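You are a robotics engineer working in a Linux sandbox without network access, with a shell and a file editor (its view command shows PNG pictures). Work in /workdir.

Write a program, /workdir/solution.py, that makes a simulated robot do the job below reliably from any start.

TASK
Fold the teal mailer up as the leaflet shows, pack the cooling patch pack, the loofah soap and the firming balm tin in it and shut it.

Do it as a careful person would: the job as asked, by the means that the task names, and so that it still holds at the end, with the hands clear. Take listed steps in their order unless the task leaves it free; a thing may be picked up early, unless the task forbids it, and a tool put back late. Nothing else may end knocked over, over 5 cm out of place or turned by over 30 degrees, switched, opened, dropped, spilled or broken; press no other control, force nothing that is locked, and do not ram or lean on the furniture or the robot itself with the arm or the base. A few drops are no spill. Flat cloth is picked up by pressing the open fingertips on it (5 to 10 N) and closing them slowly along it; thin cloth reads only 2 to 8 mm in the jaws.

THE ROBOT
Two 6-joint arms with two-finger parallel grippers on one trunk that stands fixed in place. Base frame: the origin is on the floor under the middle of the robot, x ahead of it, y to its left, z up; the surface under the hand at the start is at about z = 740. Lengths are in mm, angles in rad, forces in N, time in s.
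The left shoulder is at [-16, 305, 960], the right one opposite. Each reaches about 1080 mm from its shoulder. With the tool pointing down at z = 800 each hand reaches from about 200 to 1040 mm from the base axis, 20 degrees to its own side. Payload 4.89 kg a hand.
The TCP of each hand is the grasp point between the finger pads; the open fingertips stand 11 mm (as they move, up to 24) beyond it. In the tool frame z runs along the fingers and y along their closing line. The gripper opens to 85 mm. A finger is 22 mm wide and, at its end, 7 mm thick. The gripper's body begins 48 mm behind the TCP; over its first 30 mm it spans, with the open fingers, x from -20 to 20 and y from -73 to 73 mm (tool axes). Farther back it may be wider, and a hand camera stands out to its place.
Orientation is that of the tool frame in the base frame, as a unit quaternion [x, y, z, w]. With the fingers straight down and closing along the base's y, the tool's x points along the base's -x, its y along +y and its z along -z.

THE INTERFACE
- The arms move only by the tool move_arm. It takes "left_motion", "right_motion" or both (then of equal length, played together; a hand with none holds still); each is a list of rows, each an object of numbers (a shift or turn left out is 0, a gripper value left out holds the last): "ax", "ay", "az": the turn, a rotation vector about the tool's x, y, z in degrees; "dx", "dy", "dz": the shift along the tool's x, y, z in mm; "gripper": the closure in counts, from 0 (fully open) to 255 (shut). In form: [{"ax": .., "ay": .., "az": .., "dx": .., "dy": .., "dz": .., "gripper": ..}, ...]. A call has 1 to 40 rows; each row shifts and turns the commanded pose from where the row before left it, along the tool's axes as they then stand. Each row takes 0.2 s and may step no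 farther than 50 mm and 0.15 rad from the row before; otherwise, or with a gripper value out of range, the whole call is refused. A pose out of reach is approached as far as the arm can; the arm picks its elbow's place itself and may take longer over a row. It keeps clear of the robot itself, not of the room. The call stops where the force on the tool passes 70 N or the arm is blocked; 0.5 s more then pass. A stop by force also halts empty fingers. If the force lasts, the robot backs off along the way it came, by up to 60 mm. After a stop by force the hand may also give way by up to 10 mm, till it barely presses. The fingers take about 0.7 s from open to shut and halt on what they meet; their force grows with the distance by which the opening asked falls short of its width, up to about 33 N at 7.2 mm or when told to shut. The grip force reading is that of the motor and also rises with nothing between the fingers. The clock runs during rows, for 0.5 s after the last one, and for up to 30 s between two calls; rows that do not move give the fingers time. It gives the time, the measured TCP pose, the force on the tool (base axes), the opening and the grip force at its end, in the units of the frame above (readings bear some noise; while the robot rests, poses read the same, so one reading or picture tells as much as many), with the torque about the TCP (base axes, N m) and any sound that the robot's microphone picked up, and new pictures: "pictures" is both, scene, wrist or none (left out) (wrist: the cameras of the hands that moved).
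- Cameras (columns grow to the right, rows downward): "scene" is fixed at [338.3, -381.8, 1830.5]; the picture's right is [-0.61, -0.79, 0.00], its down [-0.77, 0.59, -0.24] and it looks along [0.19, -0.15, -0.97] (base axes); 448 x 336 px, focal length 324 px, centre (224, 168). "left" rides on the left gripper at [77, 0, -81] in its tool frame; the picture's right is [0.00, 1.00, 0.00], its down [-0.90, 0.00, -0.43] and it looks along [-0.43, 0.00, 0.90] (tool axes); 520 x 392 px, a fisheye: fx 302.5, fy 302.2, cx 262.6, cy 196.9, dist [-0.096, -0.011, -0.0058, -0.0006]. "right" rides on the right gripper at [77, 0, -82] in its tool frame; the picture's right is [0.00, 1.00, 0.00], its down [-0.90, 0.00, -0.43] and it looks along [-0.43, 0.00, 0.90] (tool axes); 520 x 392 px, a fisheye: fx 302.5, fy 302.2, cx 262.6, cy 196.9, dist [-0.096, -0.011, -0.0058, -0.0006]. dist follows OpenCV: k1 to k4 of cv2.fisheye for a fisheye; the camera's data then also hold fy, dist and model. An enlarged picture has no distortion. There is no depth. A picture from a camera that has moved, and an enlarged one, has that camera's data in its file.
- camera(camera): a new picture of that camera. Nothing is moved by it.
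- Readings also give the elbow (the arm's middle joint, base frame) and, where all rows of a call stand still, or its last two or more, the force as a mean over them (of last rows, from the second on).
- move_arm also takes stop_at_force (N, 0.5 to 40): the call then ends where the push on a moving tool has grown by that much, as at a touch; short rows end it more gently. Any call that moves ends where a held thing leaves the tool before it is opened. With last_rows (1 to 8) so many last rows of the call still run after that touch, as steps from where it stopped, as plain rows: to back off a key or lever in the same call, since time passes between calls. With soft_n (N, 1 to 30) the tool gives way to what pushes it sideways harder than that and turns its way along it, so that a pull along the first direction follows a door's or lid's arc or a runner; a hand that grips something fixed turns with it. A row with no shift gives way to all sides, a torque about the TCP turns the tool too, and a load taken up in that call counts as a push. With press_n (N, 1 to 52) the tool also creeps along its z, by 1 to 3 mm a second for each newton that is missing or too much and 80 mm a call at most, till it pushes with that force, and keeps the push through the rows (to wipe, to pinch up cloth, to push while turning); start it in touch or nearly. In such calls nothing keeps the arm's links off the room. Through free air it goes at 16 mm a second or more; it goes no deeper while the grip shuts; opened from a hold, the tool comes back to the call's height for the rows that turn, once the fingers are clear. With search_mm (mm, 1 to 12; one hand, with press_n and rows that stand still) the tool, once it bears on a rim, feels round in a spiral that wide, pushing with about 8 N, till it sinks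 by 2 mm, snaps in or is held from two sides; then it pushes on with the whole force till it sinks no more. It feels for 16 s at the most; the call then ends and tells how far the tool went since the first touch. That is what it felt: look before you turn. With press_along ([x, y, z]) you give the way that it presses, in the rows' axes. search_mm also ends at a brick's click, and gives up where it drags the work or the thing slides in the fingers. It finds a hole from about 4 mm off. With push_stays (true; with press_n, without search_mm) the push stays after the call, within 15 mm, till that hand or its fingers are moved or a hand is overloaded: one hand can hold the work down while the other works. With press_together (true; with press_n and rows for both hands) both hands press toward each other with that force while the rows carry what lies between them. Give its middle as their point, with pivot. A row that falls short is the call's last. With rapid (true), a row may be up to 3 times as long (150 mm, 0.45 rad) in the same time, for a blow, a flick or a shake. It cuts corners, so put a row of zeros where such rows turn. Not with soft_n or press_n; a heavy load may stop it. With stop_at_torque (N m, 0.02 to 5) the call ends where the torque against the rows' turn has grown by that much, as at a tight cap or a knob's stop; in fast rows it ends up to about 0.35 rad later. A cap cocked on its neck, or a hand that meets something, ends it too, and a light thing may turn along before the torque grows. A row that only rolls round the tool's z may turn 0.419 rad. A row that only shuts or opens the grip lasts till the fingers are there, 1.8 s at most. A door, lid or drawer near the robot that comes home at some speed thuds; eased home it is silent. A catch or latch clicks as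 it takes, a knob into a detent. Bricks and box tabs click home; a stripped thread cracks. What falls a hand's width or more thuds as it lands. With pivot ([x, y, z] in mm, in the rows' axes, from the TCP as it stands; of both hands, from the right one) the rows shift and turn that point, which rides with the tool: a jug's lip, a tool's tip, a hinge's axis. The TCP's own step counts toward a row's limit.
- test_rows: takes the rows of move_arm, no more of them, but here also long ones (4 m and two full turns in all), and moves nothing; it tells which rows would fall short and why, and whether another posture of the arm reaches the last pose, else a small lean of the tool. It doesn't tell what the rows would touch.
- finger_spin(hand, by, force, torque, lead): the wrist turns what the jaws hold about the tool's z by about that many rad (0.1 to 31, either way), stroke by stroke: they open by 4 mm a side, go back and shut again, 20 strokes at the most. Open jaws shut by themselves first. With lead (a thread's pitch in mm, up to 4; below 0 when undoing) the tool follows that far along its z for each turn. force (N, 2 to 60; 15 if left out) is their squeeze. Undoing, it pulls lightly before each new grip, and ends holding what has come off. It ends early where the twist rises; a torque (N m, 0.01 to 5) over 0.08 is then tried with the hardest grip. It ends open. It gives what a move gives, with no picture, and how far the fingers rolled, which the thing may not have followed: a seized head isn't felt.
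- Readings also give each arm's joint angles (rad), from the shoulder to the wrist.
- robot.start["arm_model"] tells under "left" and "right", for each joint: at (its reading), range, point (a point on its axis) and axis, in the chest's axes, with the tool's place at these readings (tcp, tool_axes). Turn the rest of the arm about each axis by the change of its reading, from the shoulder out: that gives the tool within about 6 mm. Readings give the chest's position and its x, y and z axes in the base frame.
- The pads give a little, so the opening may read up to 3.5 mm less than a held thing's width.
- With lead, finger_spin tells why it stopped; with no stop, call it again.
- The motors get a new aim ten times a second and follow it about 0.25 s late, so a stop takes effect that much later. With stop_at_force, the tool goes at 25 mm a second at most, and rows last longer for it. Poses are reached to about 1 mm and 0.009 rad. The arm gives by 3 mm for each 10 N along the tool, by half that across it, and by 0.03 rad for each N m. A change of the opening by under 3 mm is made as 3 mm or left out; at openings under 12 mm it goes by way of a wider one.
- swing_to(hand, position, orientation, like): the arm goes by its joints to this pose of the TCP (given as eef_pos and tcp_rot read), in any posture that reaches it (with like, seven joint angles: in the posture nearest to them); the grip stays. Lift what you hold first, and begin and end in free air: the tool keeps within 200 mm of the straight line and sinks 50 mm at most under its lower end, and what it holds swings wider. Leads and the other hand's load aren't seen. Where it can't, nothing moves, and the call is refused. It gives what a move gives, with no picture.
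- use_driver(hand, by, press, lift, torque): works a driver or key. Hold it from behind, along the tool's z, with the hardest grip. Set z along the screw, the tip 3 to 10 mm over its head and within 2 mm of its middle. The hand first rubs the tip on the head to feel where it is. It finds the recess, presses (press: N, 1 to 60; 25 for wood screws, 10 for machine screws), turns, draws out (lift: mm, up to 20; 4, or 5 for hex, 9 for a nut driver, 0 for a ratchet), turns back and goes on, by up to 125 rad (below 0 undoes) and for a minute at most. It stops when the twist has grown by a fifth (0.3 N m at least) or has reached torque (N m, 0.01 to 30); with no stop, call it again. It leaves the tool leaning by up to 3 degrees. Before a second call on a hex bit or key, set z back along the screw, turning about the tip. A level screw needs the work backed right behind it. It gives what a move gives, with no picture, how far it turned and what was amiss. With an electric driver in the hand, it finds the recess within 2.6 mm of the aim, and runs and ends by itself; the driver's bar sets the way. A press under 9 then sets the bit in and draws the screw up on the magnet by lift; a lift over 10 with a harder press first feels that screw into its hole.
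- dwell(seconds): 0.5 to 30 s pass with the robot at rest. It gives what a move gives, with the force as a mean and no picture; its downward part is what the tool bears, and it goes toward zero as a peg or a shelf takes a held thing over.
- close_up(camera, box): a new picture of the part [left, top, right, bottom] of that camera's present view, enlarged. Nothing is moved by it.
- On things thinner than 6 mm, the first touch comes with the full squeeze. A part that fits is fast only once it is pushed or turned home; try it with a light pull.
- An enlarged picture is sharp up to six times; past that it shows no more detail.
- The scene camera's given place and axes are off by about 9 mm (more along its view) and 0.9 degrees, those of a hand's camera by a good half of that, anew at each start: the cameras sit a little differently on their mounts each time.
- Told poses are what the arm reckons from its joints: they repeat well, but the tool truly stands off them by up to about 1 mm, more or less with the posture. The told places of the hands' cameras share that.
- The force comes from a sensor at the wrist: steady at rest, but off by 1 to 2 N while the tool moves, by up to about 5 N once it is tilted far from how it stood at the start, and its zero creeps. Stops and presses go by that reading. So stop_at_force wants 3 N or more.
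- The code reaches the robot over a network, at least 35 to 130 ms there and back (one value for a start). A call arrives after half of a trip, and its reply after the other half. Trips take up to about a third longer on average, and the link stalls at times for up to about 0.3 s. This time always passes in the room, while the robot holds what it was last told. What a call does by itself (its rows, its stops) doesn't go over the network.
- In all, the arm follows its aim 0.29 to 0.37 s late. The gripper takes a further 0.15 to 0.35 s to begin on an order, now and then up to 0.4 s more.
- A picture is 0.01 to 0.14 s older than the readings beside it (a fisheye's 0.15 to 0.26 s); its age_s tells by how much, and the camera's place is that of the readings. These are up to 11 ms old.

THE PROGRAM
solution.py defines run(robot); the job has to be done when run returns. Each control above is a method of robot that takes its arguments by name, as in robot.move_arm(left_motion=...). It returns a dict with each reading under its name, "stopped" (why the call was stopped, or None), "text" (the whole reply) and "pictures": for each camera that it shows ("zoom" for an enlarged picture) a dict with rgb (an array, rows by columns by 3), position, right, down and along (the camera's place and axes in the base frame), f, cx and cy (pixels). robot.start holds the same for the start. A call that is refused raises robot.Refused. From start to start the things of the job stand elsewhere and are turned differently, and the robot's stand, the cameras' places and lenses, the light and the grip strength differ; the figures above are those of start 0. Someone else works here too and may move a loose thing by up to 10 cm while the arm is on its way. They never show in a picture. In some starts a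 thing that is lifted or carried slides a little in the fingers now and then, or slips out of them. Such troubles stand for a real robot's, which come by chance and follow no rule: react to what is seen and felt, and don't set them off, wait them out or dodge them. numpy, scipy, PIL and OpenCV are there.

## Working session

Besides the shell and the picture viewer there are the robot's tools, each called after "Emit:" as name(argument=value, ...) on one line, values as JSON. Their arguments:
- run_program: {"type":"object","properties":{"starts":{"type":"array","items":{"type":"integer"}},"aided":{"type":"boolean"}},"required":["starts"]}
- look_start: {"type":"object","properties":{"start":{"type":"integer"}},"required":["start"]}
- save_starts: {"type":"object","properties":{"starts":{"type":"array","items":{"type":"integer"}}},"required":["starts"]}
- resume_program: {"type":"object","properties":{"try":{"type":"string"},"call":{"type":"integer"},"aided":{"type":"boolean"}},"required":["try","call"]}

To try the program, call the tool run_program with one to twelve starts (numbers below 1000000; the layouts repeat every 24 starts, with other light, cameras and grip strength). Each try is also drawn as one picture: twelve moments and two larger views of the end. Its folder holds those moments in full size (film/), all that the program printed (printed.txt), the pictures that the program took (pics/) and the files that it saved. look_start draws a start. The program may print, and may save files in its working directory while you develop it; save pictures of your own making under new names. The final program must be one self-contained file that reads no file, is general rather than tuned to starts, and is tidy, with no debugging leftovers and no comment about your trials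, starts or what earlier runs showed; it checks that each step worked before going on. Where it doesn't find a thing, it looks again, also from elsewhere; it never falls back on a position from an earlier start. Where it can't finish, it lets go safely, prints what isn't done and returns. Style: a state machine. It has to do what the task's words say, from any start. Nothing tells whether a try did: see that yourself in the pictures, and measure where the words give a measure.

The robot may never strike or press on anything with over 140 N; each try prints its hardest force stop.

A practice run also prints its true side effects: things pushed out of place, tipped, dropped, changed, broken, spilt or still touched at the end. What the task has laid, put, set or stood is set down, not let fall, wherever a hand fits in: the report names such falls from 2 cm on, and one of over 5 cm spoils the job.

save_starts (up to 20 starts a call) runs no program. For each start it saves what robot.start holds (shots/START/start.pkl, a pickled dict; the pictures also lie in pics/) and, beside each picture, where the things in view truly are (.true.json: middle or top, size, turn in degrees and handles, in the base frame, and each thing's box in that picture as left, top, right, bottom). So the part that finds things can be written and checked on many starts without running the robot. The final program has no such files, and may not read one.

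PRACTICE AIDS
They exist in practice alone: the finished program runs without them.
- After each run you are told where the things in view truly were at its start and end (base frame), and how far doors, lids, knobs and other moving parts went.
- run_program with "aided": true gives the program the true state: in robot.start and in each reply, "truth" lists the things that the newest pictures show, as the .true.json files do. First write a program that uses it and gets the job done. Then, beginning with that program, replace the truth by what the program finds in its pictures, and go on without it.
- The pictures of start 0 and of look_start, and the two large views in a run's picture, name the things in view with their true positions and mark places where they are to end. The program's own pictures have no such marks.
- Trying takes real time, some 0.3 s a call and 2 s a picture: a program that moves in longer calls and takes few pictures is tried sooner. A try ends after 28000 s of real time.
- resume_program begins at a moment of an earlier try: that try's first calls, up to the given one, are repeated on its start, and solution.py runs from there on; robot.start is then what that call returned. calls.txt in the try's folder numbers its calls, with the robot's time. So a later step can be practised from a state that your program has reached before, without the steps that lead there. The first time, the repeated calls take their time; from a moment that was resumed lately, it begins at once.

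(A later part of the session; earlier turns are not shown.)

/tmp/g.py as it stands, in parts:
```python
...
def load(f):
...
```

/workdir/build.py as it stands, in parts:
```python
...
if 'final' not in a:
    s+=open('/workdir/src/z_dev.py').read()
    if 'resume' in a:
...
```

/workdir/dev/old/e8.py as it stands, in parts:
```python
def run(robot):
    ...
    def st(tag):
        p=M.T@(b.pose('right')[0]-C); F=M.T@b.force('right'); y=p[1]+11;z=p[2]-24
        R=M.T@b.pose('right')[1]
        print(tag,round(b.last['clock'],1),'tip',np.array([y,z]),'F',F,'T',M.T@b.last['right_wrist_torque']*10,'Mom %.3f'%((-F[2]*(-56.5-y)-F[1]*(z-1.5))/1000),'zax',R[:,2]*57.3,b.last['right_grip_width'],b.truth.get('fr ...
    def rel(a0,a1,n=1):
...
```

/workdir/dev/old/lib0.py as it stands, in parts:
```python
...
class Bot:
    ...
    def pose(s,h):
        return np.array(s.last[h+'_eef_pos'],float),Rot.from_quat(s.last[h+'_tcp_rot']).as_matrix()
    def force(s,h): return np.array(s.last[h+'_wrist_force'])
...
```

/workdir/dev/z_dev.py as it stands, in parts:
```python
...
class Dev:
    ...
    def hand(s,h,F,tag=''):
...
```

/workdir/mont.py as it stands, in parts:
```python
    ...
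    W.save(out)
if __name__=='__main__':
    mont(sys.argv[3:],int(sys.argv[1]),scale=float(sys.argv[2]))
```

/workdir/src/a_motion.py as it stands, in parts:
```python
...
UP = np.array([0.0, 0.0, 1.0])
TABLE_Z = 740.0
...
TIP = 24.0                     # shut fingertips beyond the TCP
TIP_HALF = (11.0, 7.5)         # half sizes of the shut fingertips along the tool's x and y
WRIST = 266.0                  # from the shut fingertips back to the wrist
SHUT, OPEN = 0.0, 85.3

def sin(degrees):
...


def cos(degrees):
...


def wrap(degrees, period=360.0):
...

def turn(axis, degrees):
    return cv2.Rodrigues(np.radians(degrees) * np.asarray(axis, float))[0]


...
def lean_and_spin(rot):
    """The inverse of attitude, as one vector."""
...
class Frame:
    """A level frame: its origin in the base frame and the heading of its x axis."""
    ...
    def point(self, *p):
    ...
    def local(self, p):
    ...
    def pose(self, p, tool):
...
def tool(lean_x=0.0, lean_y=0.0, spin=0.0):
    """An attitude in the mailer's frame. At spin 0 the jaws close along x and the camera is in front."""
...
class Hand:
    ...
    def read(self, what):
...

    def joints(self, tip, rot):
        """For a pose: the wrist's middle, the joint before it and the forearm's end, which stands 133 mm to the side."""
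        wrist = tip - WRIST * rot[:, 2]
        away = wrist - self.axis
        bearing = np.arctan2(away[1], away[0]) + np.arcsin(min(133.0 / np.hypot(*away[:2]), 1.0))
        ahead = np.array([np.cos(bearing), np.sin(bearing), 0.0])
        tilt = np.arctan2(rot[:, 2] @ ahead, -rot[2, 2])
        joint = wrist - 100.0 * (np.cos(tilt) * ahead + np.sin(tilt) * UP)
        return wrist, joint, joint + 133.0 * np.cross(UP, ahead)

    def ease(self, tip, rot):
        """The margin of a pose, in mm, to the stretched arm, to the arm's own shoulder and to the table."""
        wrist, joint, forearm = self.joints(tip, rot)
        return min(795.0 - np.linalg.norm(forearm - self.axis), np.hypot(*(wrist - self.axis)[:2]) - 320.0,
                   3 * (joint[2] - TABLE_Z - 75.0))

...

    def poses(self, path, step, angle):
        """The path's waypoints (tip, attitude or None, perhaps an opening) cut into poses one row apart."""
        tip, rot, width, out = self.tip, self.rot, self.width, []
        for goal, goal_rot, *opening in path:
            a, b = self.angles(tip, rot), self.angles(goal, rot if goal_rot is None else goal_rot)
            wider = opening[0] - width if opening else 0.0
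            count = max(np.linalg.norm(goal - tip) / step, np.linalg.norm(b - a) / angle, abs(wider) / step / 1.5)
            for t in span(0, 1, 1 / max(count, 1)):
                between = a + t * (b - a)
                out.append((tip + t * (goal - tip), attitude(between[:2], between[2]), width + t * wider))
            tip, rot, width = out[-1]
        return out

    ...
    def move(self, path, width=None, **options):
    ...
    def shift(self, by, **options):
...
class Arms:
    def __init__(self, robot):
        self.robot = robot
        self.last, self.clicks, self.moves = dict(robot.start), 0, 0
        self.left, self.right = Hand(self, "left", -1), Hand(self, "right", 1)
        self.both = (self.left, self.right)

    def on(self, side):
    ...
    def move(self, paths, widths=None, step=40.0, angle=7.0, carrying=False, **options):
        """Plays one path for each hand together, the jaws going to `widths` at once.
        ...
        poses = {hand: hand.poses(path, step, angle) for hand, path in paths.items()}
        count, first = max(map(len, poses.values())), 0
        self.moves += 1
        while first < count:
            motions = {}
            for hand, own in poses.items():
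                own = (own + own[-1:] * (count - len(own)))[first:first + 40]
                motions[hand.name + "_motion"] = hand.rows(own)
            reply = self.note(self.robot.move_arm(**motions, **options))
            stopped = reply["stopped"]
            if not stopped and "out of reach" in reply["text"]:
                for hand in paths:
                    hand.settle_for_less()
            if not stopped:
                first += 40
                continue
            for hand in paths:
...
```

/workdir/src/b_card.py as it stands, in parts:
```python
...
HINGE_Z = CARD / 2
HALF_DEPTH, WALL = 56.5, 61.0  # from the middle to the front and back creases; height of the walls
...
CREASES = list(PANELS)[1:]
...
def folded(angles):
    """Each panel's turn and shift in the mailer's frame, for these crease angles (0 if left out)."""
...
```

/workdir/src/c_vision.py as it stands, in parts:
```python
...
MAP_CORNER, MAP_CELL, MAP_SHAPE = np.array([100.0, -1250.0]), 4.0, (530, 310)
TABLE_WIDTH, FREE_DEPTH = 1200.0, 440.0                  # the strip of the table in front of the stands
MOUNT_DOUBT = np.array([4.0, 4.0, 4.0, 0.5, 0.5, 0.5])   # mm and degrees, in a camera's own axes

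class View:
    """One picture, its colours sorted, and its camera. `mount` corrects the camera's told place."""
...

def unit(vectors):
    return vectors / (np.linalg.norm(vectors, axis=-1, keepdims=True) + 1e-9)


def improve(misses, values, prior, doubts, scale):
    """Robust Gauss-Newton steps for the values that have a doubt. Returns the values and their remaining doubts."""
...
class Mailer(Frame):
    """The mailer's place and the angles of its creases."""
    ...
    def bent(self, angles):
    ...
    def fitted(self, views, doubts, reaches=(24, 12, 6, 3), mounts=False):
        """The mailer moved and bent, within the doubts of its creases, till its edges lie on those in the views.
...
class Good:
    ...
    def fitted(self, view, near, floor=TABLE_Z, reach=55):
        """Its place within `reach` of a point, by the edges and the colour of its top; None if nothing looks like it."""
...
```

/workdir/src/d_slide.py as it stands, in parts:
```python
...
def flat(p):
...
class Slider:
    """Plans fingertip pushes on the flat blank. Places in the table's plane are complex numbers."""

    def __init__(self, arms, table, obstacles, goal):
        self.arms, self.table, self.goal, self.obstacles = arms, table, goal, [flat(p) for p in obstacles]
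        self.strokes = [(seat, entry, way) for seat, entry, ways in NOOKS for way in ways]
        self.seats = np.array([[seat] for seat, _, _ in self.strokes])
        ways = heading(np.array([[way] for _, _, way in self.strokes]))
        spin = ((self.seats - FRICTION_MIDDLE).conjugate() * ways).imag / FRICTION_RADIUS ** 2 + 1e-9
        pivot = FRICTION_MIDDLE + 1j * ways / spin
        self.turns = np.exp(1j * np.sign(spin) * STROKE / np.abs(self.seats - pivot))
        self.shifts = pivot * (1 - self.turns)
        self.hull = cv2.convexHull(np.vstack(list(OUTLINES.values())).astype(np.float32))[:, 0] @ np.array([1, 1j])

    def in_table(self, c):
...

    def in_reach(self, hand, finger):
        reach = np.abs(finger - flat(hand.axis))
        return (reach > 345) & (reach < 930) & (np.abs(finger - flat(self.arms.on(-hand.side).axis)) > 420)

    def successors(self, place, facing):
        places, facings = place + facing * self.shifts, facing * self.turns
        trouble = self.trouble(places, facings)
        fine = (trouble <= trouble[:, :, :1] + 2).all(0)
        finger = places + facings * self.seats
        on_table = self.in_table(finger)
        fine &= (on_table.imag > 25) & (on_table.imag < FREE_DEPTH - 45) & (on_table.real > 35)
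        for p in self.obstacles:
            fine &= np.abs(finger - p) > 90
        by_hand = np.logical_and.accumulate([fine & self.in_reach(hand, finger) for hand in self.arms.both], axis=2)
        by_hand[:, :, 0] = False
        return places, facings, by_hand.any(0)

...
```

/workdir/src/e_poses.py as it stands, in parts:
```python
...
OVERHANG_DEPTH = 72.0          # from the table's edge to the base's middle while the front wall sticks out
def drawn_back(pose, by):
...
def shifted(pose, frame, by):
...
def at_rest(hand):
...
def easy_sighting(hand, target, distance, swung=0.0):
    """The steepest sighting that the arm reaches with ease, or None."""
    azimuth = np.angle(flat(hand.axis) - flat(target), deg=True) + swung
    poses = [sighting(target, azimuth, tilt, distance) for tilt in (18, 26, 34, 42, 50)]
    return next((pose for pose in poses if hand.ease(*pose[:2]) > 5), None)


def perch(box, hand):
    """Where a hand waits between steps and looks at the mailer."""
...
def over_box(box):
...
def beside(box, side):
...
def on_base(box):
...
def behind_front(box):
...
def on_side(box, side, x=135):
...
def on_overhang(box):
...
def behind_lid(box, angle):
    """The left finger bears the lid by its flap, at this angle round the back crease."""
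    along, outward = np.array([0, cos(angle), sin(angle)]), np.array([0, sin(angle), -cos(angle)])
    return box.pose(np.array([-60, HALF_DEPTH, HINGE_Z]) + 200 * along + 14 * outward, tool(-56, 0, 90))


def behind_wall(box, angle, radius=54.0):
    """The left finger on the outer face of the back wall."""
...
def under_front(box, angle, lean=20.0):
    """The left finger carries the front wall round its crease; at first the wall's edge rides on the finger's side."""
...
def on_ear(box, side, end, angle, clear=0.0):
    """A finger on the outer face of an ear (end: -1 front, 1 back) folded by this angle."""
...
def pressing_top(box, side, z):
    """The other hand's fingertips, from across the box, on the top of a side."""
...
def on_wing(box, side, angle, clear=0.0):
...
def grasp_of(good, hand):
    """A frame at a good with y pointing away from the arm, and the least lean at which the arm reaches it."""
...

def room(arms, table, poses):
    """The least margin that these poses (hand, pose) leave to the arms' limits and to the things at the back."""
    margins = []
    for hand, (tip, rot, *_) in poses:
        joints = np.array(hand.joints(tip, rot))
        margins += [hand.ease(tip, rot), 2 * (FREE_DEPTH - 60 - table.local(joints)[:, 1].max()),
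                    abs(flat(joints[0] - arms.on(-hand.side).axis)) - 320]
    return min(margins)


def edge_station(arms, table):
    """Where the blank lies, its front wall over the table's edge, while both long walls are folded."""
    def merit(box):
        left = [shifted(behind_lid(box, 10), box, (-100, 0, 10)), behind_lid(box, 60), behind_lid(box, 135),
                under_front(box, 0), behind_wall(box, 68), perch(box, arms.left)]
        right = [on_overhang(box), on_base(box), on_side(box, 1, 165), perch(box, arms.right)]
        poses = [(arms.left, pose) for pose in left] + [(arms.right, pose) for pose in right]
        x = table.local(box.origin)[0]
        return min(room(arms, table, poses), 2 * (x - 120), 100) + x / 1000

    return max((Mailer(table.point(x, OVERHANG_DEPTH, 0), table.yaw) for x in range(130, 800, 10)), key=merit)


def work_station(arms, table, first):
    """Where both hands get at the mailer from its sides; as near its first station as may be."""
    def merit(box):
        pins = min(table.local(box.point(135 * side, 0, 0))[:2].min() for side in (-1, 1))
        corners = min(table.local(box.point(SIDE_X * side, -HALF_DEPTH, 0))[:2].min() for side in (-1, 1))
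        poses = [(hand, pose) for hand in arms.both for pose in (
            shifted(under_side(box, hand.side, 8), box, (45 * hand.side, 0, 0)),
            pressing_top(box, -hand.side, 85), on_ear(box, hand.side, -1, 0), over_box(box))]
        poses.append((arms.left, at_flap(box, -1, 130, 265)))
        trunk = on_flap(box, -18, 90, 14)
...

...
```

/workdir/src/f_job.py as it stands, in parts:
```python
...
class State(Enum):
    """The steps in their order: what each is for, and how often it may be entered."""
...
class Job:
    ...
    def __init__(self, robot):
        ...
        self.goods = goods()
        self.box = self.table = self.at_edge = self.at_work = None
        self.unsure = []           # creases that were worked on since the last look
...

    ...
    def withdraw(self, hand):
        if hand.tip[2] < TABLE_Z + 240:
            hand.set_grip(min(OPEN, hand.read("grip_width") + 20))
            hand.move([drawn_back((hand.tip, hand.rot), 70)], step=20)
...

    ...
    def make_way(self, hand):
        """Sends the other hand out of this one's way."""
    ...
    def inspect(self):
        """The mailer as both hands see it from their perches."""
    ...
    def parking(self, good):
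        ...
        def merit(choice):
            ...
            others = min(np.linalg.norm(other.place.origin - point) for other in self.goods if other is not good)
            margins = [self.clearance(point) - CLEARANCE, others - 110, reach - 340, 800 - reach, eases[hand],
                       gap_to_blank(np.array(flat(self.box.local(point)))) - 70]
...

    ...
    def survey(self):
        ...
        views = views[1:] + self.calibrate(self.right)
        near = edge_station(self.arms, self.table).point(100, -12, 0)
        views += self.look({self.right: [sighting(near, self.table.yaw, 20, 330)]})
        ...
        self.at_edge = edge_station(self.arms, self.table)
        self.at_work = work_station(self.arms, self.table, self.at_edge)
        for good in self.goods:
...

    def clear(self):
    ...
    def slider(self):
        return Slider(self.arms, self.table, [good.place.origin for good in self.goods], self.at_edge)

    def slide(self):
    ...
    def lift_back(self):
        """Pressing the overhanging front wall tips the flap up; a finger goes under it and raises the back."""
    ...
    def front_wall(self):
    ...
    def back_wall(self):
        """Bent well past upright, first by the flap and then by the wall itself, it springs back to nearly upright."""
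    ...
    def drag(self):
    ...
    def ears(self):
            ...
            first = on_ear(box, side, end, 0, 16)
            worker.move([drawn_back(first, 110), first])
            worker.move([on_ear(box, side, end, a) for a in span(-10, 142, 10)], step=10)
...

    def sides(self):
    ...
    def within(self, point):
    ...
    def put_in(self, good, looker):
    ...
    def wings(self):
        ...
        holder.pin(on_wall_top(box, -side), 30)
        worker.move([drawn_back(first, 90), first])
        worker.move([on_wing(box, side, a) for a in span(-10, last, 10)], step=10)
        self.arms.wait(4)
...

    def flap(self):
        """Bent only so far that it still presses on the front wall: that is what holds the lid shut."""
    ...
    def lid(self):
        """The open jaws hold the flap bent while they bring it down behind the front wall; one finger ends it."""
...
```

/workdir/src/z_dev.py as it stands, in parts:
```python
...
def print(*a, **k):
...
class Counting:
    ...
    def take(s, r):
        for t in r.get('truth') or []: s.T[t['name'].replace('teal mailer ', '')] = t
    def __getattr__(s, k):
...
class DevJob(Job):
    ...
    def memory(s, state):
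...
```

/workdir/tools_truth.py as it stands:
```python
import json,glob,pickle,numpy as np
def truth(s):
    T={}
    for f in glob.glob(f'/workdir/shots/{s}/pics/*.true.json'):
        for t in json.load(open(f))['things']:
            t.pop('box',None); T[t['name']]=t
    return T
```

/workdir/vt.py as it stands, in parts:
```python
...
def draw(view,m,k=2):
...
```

```bash
cd /workdir && python3 - <<'E'
import re
p='src/a_motion.py'; s=open(p).read()
old=s[s.index("    def joints(self, tip, rot):"):s.index("    def poses(self, path, step, angle):")]
new='''    def posture(self, tip, rot):
        """For a pose: the places of the wrist's three joints, the arm's bearing and the tool's roll against it."""
        wrist = tip - WRIST * rot[:, 2]
        away = wrist - self.axis
        bearing = np.degrees(np.arctan2(away[1], away[0]) - self.side * np.arcsin(min(OFFSET / np.hypot(*away[:2]), 1.0)))
        to_left = np.array([-sin(bearing), cos(bearing), 0.0])
        link = unit(np.cross(rot[:, 2], to_left))
        joints = np.array([wrist, wrist - LINK * link, wrist - LINK * link - self.side * OFFSET * to_left])
        return joints, bearing, np.degrees(np.arctan2(-link @ rot[:, 1], -link @ rot[:, 0]))

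    def margins(self, tip, rot):
        """How far a pose is from a stretched arm, the shoulders, the roll's end, the table and the stands on it."""
        joints, _, roll = self.posture(tip, rot)
        heights = joints[:, 2] - TABLE_Z - JOINT_RADIUS
        depths = self.arms.table.local(joints)[:, 1] + JOINT_RADIUS if self.arms.table else -np.inf
        return (STRETCH - np.linalg.norm(joints[2] - self.axis),
                min(np.hypot(*(joints[0] - hand.axis)[:2]) for hand in self.arms.both) - 320.0,
                5 * (172.0 - abs(roll)), 3 * (heights.min() - 15.0),
                2 * np.maximum(FREE_DEPTH + 0.25 * heights - depths, heights - STAND_HEIGHT).min())

    def ease(self, tip, rot, *_):
        return min(self.margins(tip, rot))

    def angles(self, tip, rot):
        """Lean and spin of a pose, the spin counted so that the wrist stays within its range."""
        angles, (_, bearing, roll) = lean_and_spin(rot), self.posture(tip, rot)
        angles[2] = bearing + roll + wrap(angles[2] - bearing - roll)
        return angles

'''
s=s.replace(old,new)
s=s.replace('''WRIST = 266.0                  # from the shut fingertips back to the wrist
''','''WRIST, LINK, OFFSET = 266.0, 100.0, 133.0   # from the shut fingertips to the wrist's joints, one after the other
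STRETCH, JOINT_RADIUS = 805.0, 60.0
TABLE_WIDTH, FREE_DEPTH, STAND_HEIGHT = 1200.0, 440.0, 275.0   # stands lean back from behind the table's free strip
''')
s=s.replace('''def turn(axis, degrees):''','''def unit(vectors):
    return vectors / (np.linalg.norm(vectors, axis=-1, keepdims=True) + 1e-9)


def turn(axis, degrees):''')
s=s.replace('''        self.last, self.clicks, self.moves = dict(robot.start), 0, 0
''','''        self.last, self.clicks, self.moves, self.table = dict(robot.start), 0, 0, None
''')
open(p,'w').write(s)
p='src/c_vision.py'; s=open(p).read()
s=s.replace('''TABLE_WIDTH, FREE_DEPTH = 1200.0, 440.0                  # the strip of the table in front of the stands
''','')
s=s.replace('''def unit(vectors):
    return vectors / (np.linalg.norm(vectors, axis=-1, keepdims=True) + 1e-9)


''','')
open(p,'w').write(s)
p='src/e_poses.py'; s=open(p).read()
old=s[s.index("def room(arms"):s.index("def edge_station")]
s=s.replace(old,'''def room(poses):
    """The least margin that these poses (hand, pose) leave."""
    return min(hand.ease(*pose) for hand, pose in poses)


''')
s=s.replace("room(arms, table, poses)","room(poses)")
s=s.replace("def edge_station(arms, table):","def edge_station(arms):").replace("def work_station(arms, table, first):","def work_station(arms, first):")
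s=s.replace('''    """Where the blank lies, its front wall over the table's edge, while both long walls are folded."""
''','''    """Where the blank lies, its front wall over the table's edge, while both long walls are folded."""
    table = arms.table

''').replace('''    """Where both hands get at the mailer from its sides; as near its first station as may be."""
''','''    """Where both hands get at the mailer from its sides; as near its first station as may be."""
    table = arms.table

''')
s=s.replace("hand.ease(*pose[:2])","hand.ease(*pose)")
open(p,'w').write(s)
p='src/f_job.py'; s=open(p).read()
s=s.replace("edge_station(self.arms, self.table)","edge_station(self.arms)").replace("work_station(self.arms, self.table, self.at_edge)","work_station(self.arms, self.at_edge)")
s=s.replace("self.box = self.table = self.at_edge = self.at_work = None","self.box = self.at_edge = self.at_work = None")
s=s.replace("self.table","self.arms.table")
s=s.replace("Slider(self.arms, self.arms.table, ","Slider(self.arms, ")
open(p,'w').write(s)
p='src/d_slide.py'; s=open(p).read()
s=s.replace("def __init__(self, arms, table, obstacles, goal):","def __init__(self, arms, obstacles, goal):").replace("= arms, table, goal,","= arms, arms.table, goal,")
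open(p,'w').write(s)
p='src/z_dev.py'; s=open(p).read()
s=s.replace("s.table","s.arms.table")
open(p,'w').write(s)
E
cat > dry.py <<'E'
"""dry run of the folding states on a kinematic fake: margins of every commanded row"""
import sys,pickle,glob,json,numpy as np,collections
exec(''.join(open(f).read() for f in sorted(glob.glob('/workdir/src/[a-f]_*.py'))))
np.set_printoptions(precision=0,suppress=True,linewidth=200)
tables=pickle.load(open('/workdir/tables.pkl','rb'))
def table(s):
    T=tables[s]; return T if isinstance(T,Frame) else Frame(T[:3],T[3]) if len(T)==4 else Frame(*T)
class Fake:
    class Refused(Exception): pass
    def __init__(f,s):
        f.start=pickle.load(open(f'/workdir/shots/{s}/start.pkl','rb')); f.r=dict(f.start); f.r['text']=''; f.log=[]; f.tag=''; f.t=0
    def move_arm(f,**k):
        import inspect
        fr=[x for x in inspect.stack(0) if x.function not in ('move_arm','move','shift','set_grip','touch','pin','unpin','look')][0]
        for h in f.job.arms.both:
            rows=k.get(h.name+'_motion') or []
            p=np.array(f.r[h.name+'_eef_pos']); R=Rotation.from_quat(f.r[h.name+'_tcp_rot']).as_matrix()
            for i,w in enumerate(rows):
                d=np.array([w['dx'],w['dy'],w['dz']]); a=np.array([w['ax'],w['ay'],w['az']])
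                if np.linalg.norm(d)>50 or np.linalg.norm(a)>8.59: print('   TOO FAR',fr.function,fr.lineno,i,np.linalg.norm(d),np.linalg.norm(a))
                p=p+R@d; R=R@Rotation.from_rotvec(a,degrees=True).as_matrix()
                tip=p+TIP*R[:,2]; f.log.append((fr.function,fr.lineno,h.name,h.margins(tip,R),h.posture(tip,R),tip,R))
                f.r[h.name+'_grip_width']=max(OPEN*(1-w['gripper']/255),3)
            f.r[h.name+'_eef_pos']=p; f.r[h.name+'_tcp_rot']=Rotation.from_matrix(R).as_quat()
        f.t+=0.2*max(len(k.get(h+'_motion') or []) for h in ('left','right'))+0.6
        return f.r
    def dwell(f,seconds): f.t+=seconds; return f.r
class Dry(Job):
    def view(s,name): return None
    def recognise(s,views): s.unsure=[]
def dry(s):
    f=Fake(s); J=f.job=Dry(f); J.arms.table=table(s)
    J.at_edge=edge_station(J.arms); J.at_work=work_station(J.arms,J.at_edge); J.box=J.at_edge
    J.arms.move({h:[at_rest(h)] for h in J.arms.both}); f.log.clear()
    J.slider=lambda: type('S',(),dict(miss=lambda *a:0))()
    J.lift_back(); J.front_wall(); J.back_wall(); J.drag(); J.ears(); J.ears(); J.sides(); J.locked={'right'}; J.sides(); J.locked={'right','left'}; J.sides()
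    for h in J.arms.both: J.make_way(h); h.move([over_box(J.box)]); h.move([beside(J.box,h.side)])
    J.wings(); J.wings(); J.flap(); J.lid(); J.inspect()
    return J,f
NAMES=['stretch','shoulder','roll','table','stands']
if __name__=='__main__':
    for s in map(int,sys.argv[1:]) if sys.argv[1:] else range(24):
        J,f=dry(s); T=J.arms.table
        line=f"{s} edge {T.local(J.at_edge.origin)[0]:.0f} work {T.local(J.at_work.origin)[:2]} {J.at_work.yaw-T.yaw:.0f} t{f.t:.0f} |"
        for k,n in enumerate(NAMES):
            w=min(f.log,key=lambda e:e[3][k])
            if w[3][k]<15: line+=f" {n} {w[3][k]:.0f} {w[2][0]}:{w[0]}"
        print(line)
E
time python3 dry.py
```

```text
Traceback (most recent call last):
  File "/workdir/dry.py", line 43, in <module>
    J,f=dry(s); T=J.arms.table
        ~~~^^^
  File "/workdir/dry.py", line 36, in dry
    J.lift_back(); J.front_wall(); J.back_wall(); J.drag(); J.ears(); J.ears(); J.sides(); J.locked={'right'}; J.sides(); J.locked={'right','left'}; J.sides()
    ~~~~~~~~~~~^^
  File "<string>", line 1294, in lift_back
KeyError: 'back wall'

real	0m1.257s
user	0m1.247s
sys	0m0.054s
```

```bash
cd /workdir && sed -i 's/J.box=J.at_edge$/J.box=J.at_edge.bent({c:0.0 for c in CREASES})/' dry.py && time python3 dry.py
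```

```text
0 edge 150 work [190. 200.] 0 t575 | shoulder -10 r:inspect
1 edge 400 work [420. 140.] -24 t575 | shoulder -16 l:lift_back
2 edge 160 work [180. 100.] 0 t574 |
3 edge 300 work [380. 140.] -32 t576 | shoulder -82 l:back_wall roll -7 l:back_wall
4 edge 130 work [190. 140.] 0 t575 | shoulder -12 r:sides
5 edge 410 work [450. 180.] -24 t575 | shoulder -45 l:back_wall
6 edge 150 work [190. 200.] 0 t575 | shoulder -12 r:inspect
7 edge 420 work [480. 160.] -24 t575 | shoulder -39 l:back_wall
8 edge 370 work [450. 140.] -32 t576 | shoulder -73 l:back_wall roll -4 l:back_wall
9 edge 540 work [540. 140.] -24 t576 | shoulder 9 l:lift_back
10 edge 520 work [540. 140.] -24 t575 | shoulder -16 l:lift_back
11 edge 160 work [180. 220.] 0 t575 | shoulder -17 r:inspect
12 edge 360 work [400. 180.] -24 t575 | shoulder -45 l:back_wall
13 edge 140 work [180. 200.] 0 t575 | shoulder -11 r:inspect
14 edge 460 work [460. 120.] -16 t576 | stretch -38 r:wings shoulder 5 l:back_wall
15 edge 220 work [220. 100.] 0 t573 |
16 edge 150 work [190. 200.] 0 t575 | shoulder -10 r:inspect
17 edge 390 work [390. 140.] -24 t576 | shoulder 10 l:lift_back
18 edge 170 work [190. 200.] 0 t575 | shoulder -7 r:inspect
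19 edge 160 work [180. 200.] 0 t575 | shoulder -10 r:inspect
20 edge 520 work [520. 120.] -16 t576 | stretch -34 r:wings shoulder 8 l:back_wall
21 edge 330 work [430. 140.] -32 t576 | shoulder -91 l:back_wall roll -8 l:back_wall
22 edge 340 work [420. 140.] -32 t576 | shoulder -75 l:back_wall roll -2 l:back_wall
23 edge 160 work [180. 200.] 0 t575 | shoulder -12 r:inspect
real	0m42.089s
user	0m41.032s
sys	0m0.190s
```

```bash
cd /workdir && cat > /tmp/t9.py <<'E'
import sys; sys.argv=['x']; __name__='m'
exec(open('/workdir/dry.py').read())
for s in (21,14):
    f=Fake(s); A=Arms(f); A.table=T=table(s); L,R=A.both
    print(s,T.local(L.axis),T.local(R.axis))
    for x in range(260,620,60):
        box=Mailer(T.point(x,OVERHANG_DEPTH,0),T.yaw)
        left = [shifted(behind_lid(box, 10), box, (-100, 0, 10)), behind_lid(box, 60), behind_lid(box, 135),
                under_front(box, 0),under_front(box, 144), behind_wall(box, 68), perch(box, L),beside(box,-1),box.pose((-220, 120, 200), tool(-35))]
        right = [on_overhang(box), on_base(box), behind_front(box),on_side(box, 1, 165), perch(box, R)]
        print(x,' '.join(f"{NAMES[np.argmin(m)][:3]}{min(m):4.0f}" for h,P in ((L,left),(R,right)) for p in P for m in [h.margins(*p[:2])]))
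E
python3 /tmp/t9.py
```

```text
21 [-253.   73.  220.] [ 341. -522.  220.]
260 sho -33 sho -33 sho -76 sho  77 sho 165 sho 149 sho -26 sho-147 sho-136 sho 164 sho 215 str 268 rol 256 sho 242
320 sho  -1 sho  17 sho -18 sho  64 sho 155 sho 204 sho  33 sho -88 sho -87 sho 161 sho 222 str 261 rol 233 str 260
380 sho  39 sho  70 rol -13 sho  61 sho 152 sta 210 sho  93 sho -28 sho -34 sho 166 sho 236 str 249 rol 212 str 237
440 sho  83 rol  84 rol -17 sho  67 sho 157 sta 192 sho 152 sho  32 sho  22 sho 177 sho 255 str 231 str 193 str 210
500 sta  81 rol  67 rol -20 sho  82 sho 169 sta 177 sho 212 sho  91 sho  78 sho 196 sho 280 str 209 str 160 str 179
560 sta  44 rol  54 rol -23 sho 104 str 124 str 163 sho 224 sho 151 sho 136 rol 203 str 286 str 182 str 123 str 144
14 [-160. -128.  220.] [ 428. -728.  220.]
260 sho 137 sho  74 sho-133 sho  68 sho  76 sho 197 sho -72 sho-133 sho   3 sho 136 str 175 str  60 str  84 str 111
320 sho 146 sho  99 sho -85 sho 128 sho 135 sho 238 sho -22 sho-102 sho  17 sho 195 str 177 str  61 str  74 str 103
380 sho 163 sho 131 sho -32 sho 188 sho 194 sho 281 sho  31 sho -60 sho  41 str 229 str 174 str  58 str  60 str  91
440 sta 165 sho 168 sho  23 sho 248 sho 253 str 267 sho  86 sho -12 sho  72 str 228 str 166 str  51 str  42 str  75
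500 sta 165 rol 173 rol  77 sho 268 str 284 str 219 sho 142 sho  40 sho 110 str 222 str 153 str  39 str  20 str  55
560 sta 165 rol 145 rol  59 str 230 str 223 str 168 sho 199 sho  94 sho 152 str 211 str 136 str  23 str  -5 str  31
```

```bash
cd /workdir && python3 - <<'E'
p='src/e_poses.py'; s=open(p).read()
s=s.replace('''    return box.pose(np.array([-60, HALF_DEPTH, HINGE_Z]) + 200 * along + 14 * outward, tool(-56, 0, 90))''',
'''    lean, spin = (np.interp(angle, (45, 120), v) for v in ((56, 42), (90, 55)))
    return box.pose(np.array([-60, HALF_DEPTH, HINGE_Z]) + 200 * along + 14 * outward, tool(-lean, 0, spin))''')
s=s.replace('''                under_front(box, 0), behind_wall(box, 68), perch(box, arms.left)]''','''                under_front(box, 0), behind_wall(box, 68), perch(box, arms.left), beside(box, -1)]''')
s=s.replace('''            pressing_top(box, -hand.side, 85), on_ear(box, hand.side, -1, 0), over_box(box))]''',
'''            pressing_top(box, -hand.side, 85), on_ear(box, hand.side, -1, 0), on_ear(box, hand.side, 1, 0, 16),
            on_wing(box, hand.side, 0, 18), on_wing(box, hand.side, 165), over_box(box))]''')
open(p,'w').write(s)
E
cat > /tmp/t10.py <<'E'
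import sys; sys.argv=['x']; __name__='m'
exec(open('/workdir/dry.py').read())
m=[json.loads(l) for l in open('/workdir/runs/051_start14/memory.txt')]
m=[x for x in m if x['state']=='EARS'][0]
f=Fake(14); A=Arms(f); A.table=T=table(14); L,R=A.both
box=Mailer(m['box'][:3],m['box'][3],m['angles']); print(T.local(box.origin),box.yaw-T.yaw)
for p in (on_ear(box,1,1,0,16),on_ear(box,1,1,0),on_ear(box,1,1,60),on_ear(box,1,1,142),on_ear(box,1,-1,0,16),on_ear(box,1,-1,142)): print(np.array(R.margins(*p)))
J,f=dry(14)
for e in f.log:
    if e[3][0]<0: print(e[0],e[1],e[2],round(e[3][0]),J.at_work.local(e[5]))
E
python3 /tmp/t10.py; python3 dry.py
```

```text
[472. 114.   0.] -16.1501164552164
[ -2. 593. 299. 393. 617.]
[ 14. 577. 298. 393. 648.]
[ 48. 543. 296. 393. 708.]
[ 61. 531. 316. 393. 694.]
[165. 427. 276. 393. 940.]
[117. 476. 310. 393. 802.]
0 edge 130 work [190. 200.] 0 t575 | shoulder -7 r:inspect
1 edge 500 work [460. 140.] -24 t575 |
2 edge 160 work [180. 100.] 0 t574 |
3 edge 460 work [460. 140.] -24 t576 |
4 edge 130 work [190. 140.] 0 t575 | shoulder -12 r:sides
5 edge 560 work [560. 140.] -24 t576 |
6 edge 140 work [180. 200.] 0 t575 | shoulder -10 r:inspect
7 edge 560 work [560. 140.] -24 t575 |
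8 edge 520 work [520. 140.] -24 t576 |
9 edge 590 work [590. 140.] -32 t577 |
10 edge 620 work [580. 140.] -24 t575 |
11 edge 140 work [180. 220.] 0 t574 | shoulder -13 r:inspect
12 edge 510 work [510. 140.] -24 t575 |
13 edge 130 work [190. 200.] 0 t575 | shoulder -10 r:inspect
14 edge 490 work [450. 140.] -32 t577 | stretch 10 r:back_wall
15 edge 190 work [190. 100.] 0 t573 |
16 edge 130 work [190. 200.] 0 t575 | shoulder -7 r:inspect
17 edge 440 work [440. 140.] -32 t577 |
18 edge 150 work [190. 200.] 0 t574 | shoulder -5 r:inspect
19 edge 140 work [180. 200.] 0 t575 | shoulder -7 r:inspect
20 edge 550 work [510. 140.] -32 t578 | stretch 14 r:back_wall
21 edge 500 work [560. 120.] -16 t576 | stretch 8 r:wings
22 edge 500 work [480. 140.] -24 t575 |
23 edge 140 work [180. 200.] 0 t574 | shoulder -9 r:inspect
```

```bash
cd /workdir && sed -n 40,56p runs/051_start14/log.txt | cut -c1-200; cat > /tmp/t10.py <<'E'
import sys; sys.argv=['x']; __name__='m'
exec(open('/workdir/dry.py').read())
print({tuple(np.round(pickle.load(open(f'/workdir/shots/{s}/start.pkl','rb'))['chest position'])) for s in range(24)})
M=[json.loads(l) for l in open('/workdir/runs/051_start14/memory.txt')]
m=[x for x in M if x['state']=='EARS'][1]
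f=Fake(14); J=f.job=Dry(f); J.arms.table=table(14)
J.box=Mailer(m['box'][:3],m['box'][3],{**m['angles'],'left front ear':80,'left back ear':80,'right front ear':0,'right back ear':0}); J.ears()
for e in f.log:
    if e[3][0]<25: print(e[0],e[1],e[2],round(e[3][0]),J.box.local(e[5]))
E
python3 /tmp/t10.py
```

```text
#85 t=202 FRONT_WALL
#94 t=232 FRONT_WALL
  #97 see at [648.3 115.1] -47.0 n=272 0.91 err [-0.5 -1.9] -0.0 FW94/82 BW37/37
#97 t=236 BACK_WALL
#109 t=288 BACK_WALL
  #112 see at [649.1 115.2] -47.1 n=131 0.86 err [-0.1 -1.2] -0.1 FW96/82 BW83/83 LBE-4/-4 LIW3/0 RBE-3/-4 RIW3/0
#112 t=292 DRAG
#119 t=305 DRAG
  #122 see at [680.6 149.9] -60.6 n=143 0.91 err [ 0.3 -1.8] 0.4 FW83/82 BW80/81 LBE-4/-4 LIW3/0 RBE-4/-4 ROW-3/0 RIW4/0
#122 t=308 EARS
#135 t=346 EARS
  #138 see at [681.3 150.2] -60.7 n=186 0.96 err [-0.5 -0.5] 0.3 FW79/81 BW81/85 LFE86/82 LBE83/78 LOW-3/0 LIW4/0 RBE-4/-4 RWT3/0 RIW4/0
   #146 TXT right hand out of reach, approached as far as the arm can: row 4 (row 4: joint 3 at its end (1 is at the shoulder); short by 10.0 mm and 0.0 rad)
Setback while trying to fold the four ears in: a pose is out of reach
   #151 TXT right hand out of reach, approached as far as the arm can: row 2 (row 2: joint 3 at its end (1 is at the shoulder); short by 18.0 mm and 0.0 rad)
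#151 t=381 EARS
  #154 see at [681. 152.] -60.6 n=192 0.93 err [-0.5 -0.9] 0.4 FW79/78 BW81/81 LFE87/82 LBE83/78 LOW-4/-0 LWT3/0 LIW5/0 RFE83/81 RBE-4/-4 ROW-4/0 RWT4/0 RIW5/0
{(np.float64(-0.0), np.float64(-0.0), np.float64(960.0))}
ears 1388 right 15 [200.  45.  96.]
ears 1388 right -23 [203.  85.  96.]
ears 1388 right -15 [177.  85.  70.]
ears 1388 right -8 [151.  85.  44.]
ears 1388 right -2 [125.  85.  18.]
ears 1389 right 6 [125.  77.  18.]
ears 1389 right 13 [125.  69.  18.]
ears 1389 right 18 [126.  64.  18.]
ears 1389 right 23 [127.  59.  18.]
```

```bash
cd /workdir && python3 - <<'E'
p='src/e_poses.py'; s=open(p).read()
s=s.replace('''on_ear(box, hand.side, -1, 0), on_ear(box, hand.side, 1, 0, 16),
            on_wing(box, hand.side, 0, 18), on_wing(box, hand.side, 165), over_box(box))]''','''on_ear(box, hand.side, -1, 0), over_box(box),
            drawn_back(on_ear(box, hand.side, 1, 0, 16), 90), drawn_back(on_wing(box, hand.side, 0, 18), 70))]''')
open(p,'w').write(s)
p='src/f_job.py'; s=open(p).read()
s=s.replace("worker.move([drawn_back(first, 110), first])","worker.move([drawn_back(first, 90), first])")
s=s.replace("worker.move([drawn_back(first, 90), first])\n        worker.move([on_wing","worker.move([drawn_back(first, 70), first])\n        worker.move([on_wing")
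open(p,'w').write(s)
p='src/d_slide.py'; s=open(p).read()
old=s[s.index("    def in_reach(self"):s.index("    def successors")]
s=s.replace(old,'''    def in_reach(self, hand, finger):
        """Whether the hand gets there with its forearm clear of the stands and its wrist clear of both shoulders."""
        away = finger - flat(hand.axis)
        reach = np.abs(away).clip(OFFSET + 1)
        ahead = np.sqrt(reach ** 2 - OFFSET ** 2)
        forearm = flat(hand.axis) + away * (ahead - LINK) / (ahead + 1j * hand.side * OFFSET)
        return ((reach > 345) & (reach < 930) & (self.in_table(forearm).imag < FREE_DEPTH - 20)
                & (np.abs(finger - flat(self.arms.on(-hand.side).axis)) > 420))

''')
open(p,'w').write(s)
E
cat > dry2.py <<'E'
import sys; args=sys.argv[1:]; sys.argv=['x']; __name__='m'
exec(open('/workdir/dry.py').read())
from multiprocessing import Pool
def things(s):
    d={}
    for c in ('scene','left','right'):
        for t in json.load(open(f'/workdir/shots/{s}/pics/000_{c}.true.json'))['things']: d[t['name']]=t
    return d
class D2(Dry):
    def see_blank(s,*a,**k): pass
    def calibrate(s,h): pass
    def spot(s,g,v): return True
    def set_down(s,hand,good,pose,opening): hand.move([pose]); s.load=None; hand.shift(75*UP); return True
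    def fetch(s,hand,good):
        frame, lean, _ = grasp_of(good, hand); height = 4 + TIP_HALF[0] * sin(lean); grasp = frame.pose((0, 0, height), tool(0, -lean))
        hand.move([drawn_back(grasp,90),grasp]); hand.shift(32*UP); return lean,height
    def look_inside(s,h): pass
def one(s):
    f=Fake(s); J=f.job=D2(f); T=J.arms.table=table(s); d=things(s)
    J.at_edge=edge_station(J.arms); J.at_work=work_station(J.arms,J.at_edge); m=d['teal mailer']; J.box=Mailer(m['centre'],m['yaw'])
    missing=0
    for g in J.goods:
        t=d.get(g.name); missing+=t is None
        g.place=Frame((*t['centre'][:2],740),t['yaw']) if t else Frame(T.point(950,200,0),0)
    J.arms.move({h:[at_rest(h)] for h in J.arms.both}); f.log.clear()
    while J.clear() is State.CLEAR: pass
    n=0
    while n<15 and J.slide() is State.SLIDE: n+=1
    J.box=J.at_work.bent({c:90 for c in CREASES if 'wall' in c})
    for g in J.goods:
        J.arms.move({h:[perch(J.box,h)] for h in J.arms.both})
        for k in range(3):
            J.put_in(g,J.left)
            if J.within(g.place.origin): break
    line=f"{s} edge {T.local(J.at_edge.origin)[0]:.0f} work {T.local(J.at_work.origin)[:2]} {J.at_work.yaw-T.yaw:.0f} pushes {n} parked {sum(g.parked for g in J.goods)} missing {missing} t{f.t:.0f} |"
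    for k,nm in enumerate(NAMES):
        w=min(f.log,key=lambda e:e[3][k])
        if w[3][k]<10: line+=f" {nm} {w[3][k]:.0f} {w[2][0]}:{w[0]}:{w[1]}"
    return line
with Pool(4) as p:
    for l in p.imap(one,list(map(int,args)) or range(24)): print(l)
E
nproc; time OMP_NUM_THREADS=1 python3 dry2.py; python3 dry.py 14 20 21 3 9 17
```

```text
2
14 edge 490 work [450. 140.] -32 t577 | stretch 10 r:back_wall
20 edge 550 work [530. 140.] -32 t577 | stretch 14 r:back_wall
21 edge 500 work [500. 140.] -24 t575 |
3 edge 460 work [460. 140.] -24 t575 |
9 edge 590 work [570. 120.] -24 t576 |
17 edge 440 work [400. 120.] -24 t575 |Traceback (most recent call last):
  File "/workdir/dry2.py", line 41, in <module>
    for l in p.imap(one,list(map(int,args)) or range(24)): print(l)
             ~~~~~~^^^^^^^^^^^^^^^^^^^^^^^^^^^^^^^^^^^^^^
    raise value
    put(task)
    ~~~^^^^^^
    self._send_bytes(_ForkingPickler.dumps(obj))
                     ~~~~~~~~~~~~~~~~~~~~~^^^^^
    cls(buf, protocol).dump(obj)
    ~~~~~~~~~~~~~~~~~~~~~~~^^^^^
_pickle.PicklingError: Can't pickle <function one at 0x7fc2752b1580>: import of module 'm' failed

real	0m0.446s
user	0m0.387s
sys	0m0.060s
```

```bash
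cd /workdir && python3 - <<'E'
s=open('dry2.py').read()
s=s[:s.index('with Pool')]+"for s in list(map(int,args)) or range(24): print(one(s),flush=True)\n"
open('dry2.py','w').write(s)
E
time OMP_NUM_THREADS=1 python3 dry2.py
```

```text
0 edge 130 work [190. 200.] 0 pushes 3 parked 2 missing 0 t146 |
1 edge 500 work [460. 140.] -24 pushes 3 parked 2 missing 0 t131 |
2 edge 160 work [180. 100.] 0 pushes 3 parked 2 missing 0 t140 |
3 edge 460 work [460. 140.] -24 pushes 4 parked 2 missing 0 t160 |
4 edge 130 work [190. 140.] 0 pushes 3 parked 2 missing 0 t151 |
5 edge 560 work [520. 140.] -24 pushes 2 parked 3 missing 0 t125 | shoulder -16 r:park:1231
6 edge 140 work [180. 200.] 0 pushes 3 parked 2 missing 0 t140 |
7 edge 560 work [520. 140.] -24 pushes 2 parked 3 missing 0 t145 |
8 edge 520 work [520. 140.] -24 pushes 2 parked 2 missing 0 t131 | shoulder 8 r:make_way:1093
9 edge 590 work [570. 120.] -24 pushes 2 parked 1 missing 0 t125 | stretch 7 r:sight:1097
10 edge 620 work [580. 140.] -24 pushes 2 parked 1 missing 0 t113 |
11 edge 140 work [180. 220.] 0 pushes 2 parked 2 missing 0 t130 | shoulder -5 r:park:1231
12 edge 510 work [470. 140.] -24 pushes 2 parked 1 missing 0 t110 |
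13 edge 130 work [190. 200.] 0 pushes 3 parked 2 missing 0 t144 |
14 edge 490 work [450. 140.] -32 pushes 2 parked 2 missing 0 t129 | shoulder -1 l:fetch:16
15 edge 190 work [190. 100.] 0 pushes 4 parked 2 missing 0 t174 |
16 edge 130 work [190. 200.] 0 pushes 2 parked 2 missing 0 t128 |
17 edge 440 work [400. 120.] -24 pushes 3 parked 2 missing 0 t144 | stretch 9 r:sight:1097
18 edge 150 work [190. 200.] 0 pushes 5 parked 2 missing 0 t179 |
19 edge 140 work [180. 200.] 0 pushes 3 parked 2 missing 0 t143 |
20 edge 550 work [530. 140.] -32 pushes 2 parked 2 missing 0 t142 |
21 edge 500 work [500. 140.] -24 pushes 2 parked 1 missing 0 t115 |
22 edge 500 work [500. 140.] -24 pushes 2 parked 1 missing 0 t115 | shoulder -7 l:make_way:1093
23 edge 140 work [180. 200.] 0 pushes 4 parked 2 missing 0 t177 | shoulder -1 r:park:1231
real	0m41.827s
user	0m41.101s
sys	0m0.199s
```

```bash
cd /workdir && sed -i 's/others - 110, reach - 340, 800 - reach/others - 110, reach - 375, 820 - reach/' src/f_job.py && cat /tmp/t8.py; grep -n "see at" runs/051_start17/log.txt | sed -n 18,45p | cut -c1-130;  grep -n "see at" runs/051_start18/log.txt | sed -n 19,30p | cut -c1-130
```

```text
exec(open('/workdir/vt.py').read())
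import glob
for s in (9,0,15):
  es=[]
  for f in sorted(glob.glob(f'runs/048_start{s}/rec_[23]*.pkl')):
    d=pickle.load(open(f,'rb'))
    if len(d['views'])!=1: continue
    v=[View(*x) for x in d['views']]; m=d['truth']['teal mailer']
    b=Mailer(*d['box']).bent({c:89.5 for c in CREASES if 'wall' in c or 'ear' in c})
    r=b.fitted(v,{k:1.5 for k in ('lid','flap','left wing','right wing')})
    es.append((*((r.origin[:2]-m['centre'][:2])@r.rot[:2,:2]),wrap(r.yaw-m['yaw']),r.agreeing,100*r.agreement))
  es=np.array(es); print(s,len(es),es.mean(0),es.std(0),es.min(0))
74:  #224 see at [694.3 108.3] -67.1 n=29 0.63 err [0.6 2.2] 0.9
77:  #229 see at [693.  107.6] -67.2 n=38 0.75 err [0.8 0.8] 0.8
80:  #234 see at [694.5 107.9] -66.9 n=32 0.73 err [1.1 2.3] 1.1
83:  #239 see at [694.5 107.8] -67.2 n=34 0.68 err [1.2 2.2] 0.8
86:  #244 see at [693.7 107.3] -67.6 n=40 0.71 err [1.3 1.3] 0.4
89:  #258 see at [693.7 107.2] -67.8 n=34 0.71 err [1.4 1.3] 0.2
92:  #263 see at [693.7 107.1] -67.7 n=33 0.70 err [1.4 1.2] 0.3
95:  #268 see at [693.6 107.2] -67.8 n=36 0.69 err [1.4 1.2] 0.2
98:  #273 see at [693.6 107.3] -67.7 n=31 0.70 err [1.3 1.2] 0.3
101:  #278 see at [692.4 107.2] -67.2 n=38 0.76 err [0.9 0.1] 0.8
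104:  #283 see at [693.8 107.2] -67.8 n=31 0.65 err [1.4 1.4] 0.2
107:  #288 see at [692.2 106.9] -67.3 n=35 0.78 err [ 1.1 -0.3] 0.7
110:  #293 see at [693.4 107.1] -67.7 n=36 0.75 err [1.4 0.9] 0.3
113:  #298 see at [693.9 107.1] -67.7 n=33 0.66 err [1.6 1.4] 0.3
116:  #303 see at [693.6 107.3] -67.5 n=28 0.72 err [1.3 1.2] 0.5
119:  #308 see at [693.8 107.3] -68.0 n=43 0.84 err [1.3 1.4] 0.0
122:  #315 see at [694.8 105.5] -68.1 n=47 0.90 err [1.1 1.4] -0.1
126:  #330 see at [693.8 105.9] -68.2 n=43 0.98 err [0.4 0.7] -0.2
130:  #337 see at [692.9 109.5] -68.3 n=41 0.95 err [0.8 0.6] 0.7
135:  #351 see at [692.8 109.6] -68.4 n=42 0.98 err [0.7 0.6] 0.6
140:  #354 see at [692.5 109.6] -68.4 n=186 0.79 err [0.5 0.3] 0.6 L-4/-1
142:  #366 see at [692.7 109.1] -69.1 n=220 0.81 err [0.1 0.7] -0.1 RWi94/91
144:  #378 see at [692.9 109.1] -69.2 n=263 0.82 err [1.1 0.6] -0.2 LWi90/90 RWi94/91
147:  #393 see at [694.1 110. ] -69.7 n=322 0.81 err [0.4 1. ] 0.3 F47/45 LWi91/90 RWi94/91
150:  #408 see at [693.7 110.5] -69.6 n=348 0.86 err [0.8 0.5] 0.4 L145/91 F103/88 LWi97/90 RWi97/89
70:  #229 see at [524.7 -67.3] -89.6 n=77 0.94 err [-0.7 -0.3] -0.6
73:  #236 see at [525.6 -70.2] -89.6 n=77 0.95 err [ 0.2 -0.4] -0.6
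77:  #250 see at [525.6 -70.1] -89.5 n=76 0.94 err [ 0.1 -0.4] -0.5
81:  #257 see at [526.  -65.8] -89.7 n=76 0.90 err [-0.2  0. ] 0.3
86:  #271 see at [526. -66.] -89.8 n=76 0.94 err [-0.  0.] 0.2
91:  #274 see at [526.5 -66.3] -89.7 n=200 0.70 err [0.3 0.5] 0.3
93:  #286 see at [526.2 -66.1] -90.1 n=243 0.75 err [0.1 0.2] -0.1 RWi93/90
95:  #298 see at [527.1 -66.5] -90.2 n=259 0.78 err [0.5 0.1] -0.2 LWi89/89 RWi93/90
98:  #313 see at [529.3 -66.4] -91.0 n=258 0.70 err [0.4 0.3] -0.0 F47/45 LWi91/89 RWi95/90
101:  #328 see at [529.1 -66.1] -91.0 n=303 0.81 err [0.1 0.1] 0.0 L136/91 F74/89 LWi90/89 RWi95/89
```

```bash
cd /workdir && cat > /tmp/t11.py <<'E'
exec(open('/workdir/vt.py').read())
ims=[]
for f in ('runs/051_start17/rec_224.pkl','runs/051_start18/rec_229.pkl'):
    d=pickle.load(open(f,'rb')); v=View(*d['views'][0]); b=Mailer(*d['box'])
    r=b.fitted([v],{k:1.5 for k in ('lid','flap','left wing','right wing')}); ims.append(draw(v,r,2)); print(r.agreeing,v.bright)
cv2.imwrite('/tmp/m.png',np.hstack(ims)[...,::-1])
E
python3 /tmp/t11.py
```

```text
29 148.07571
77 141.69704
```

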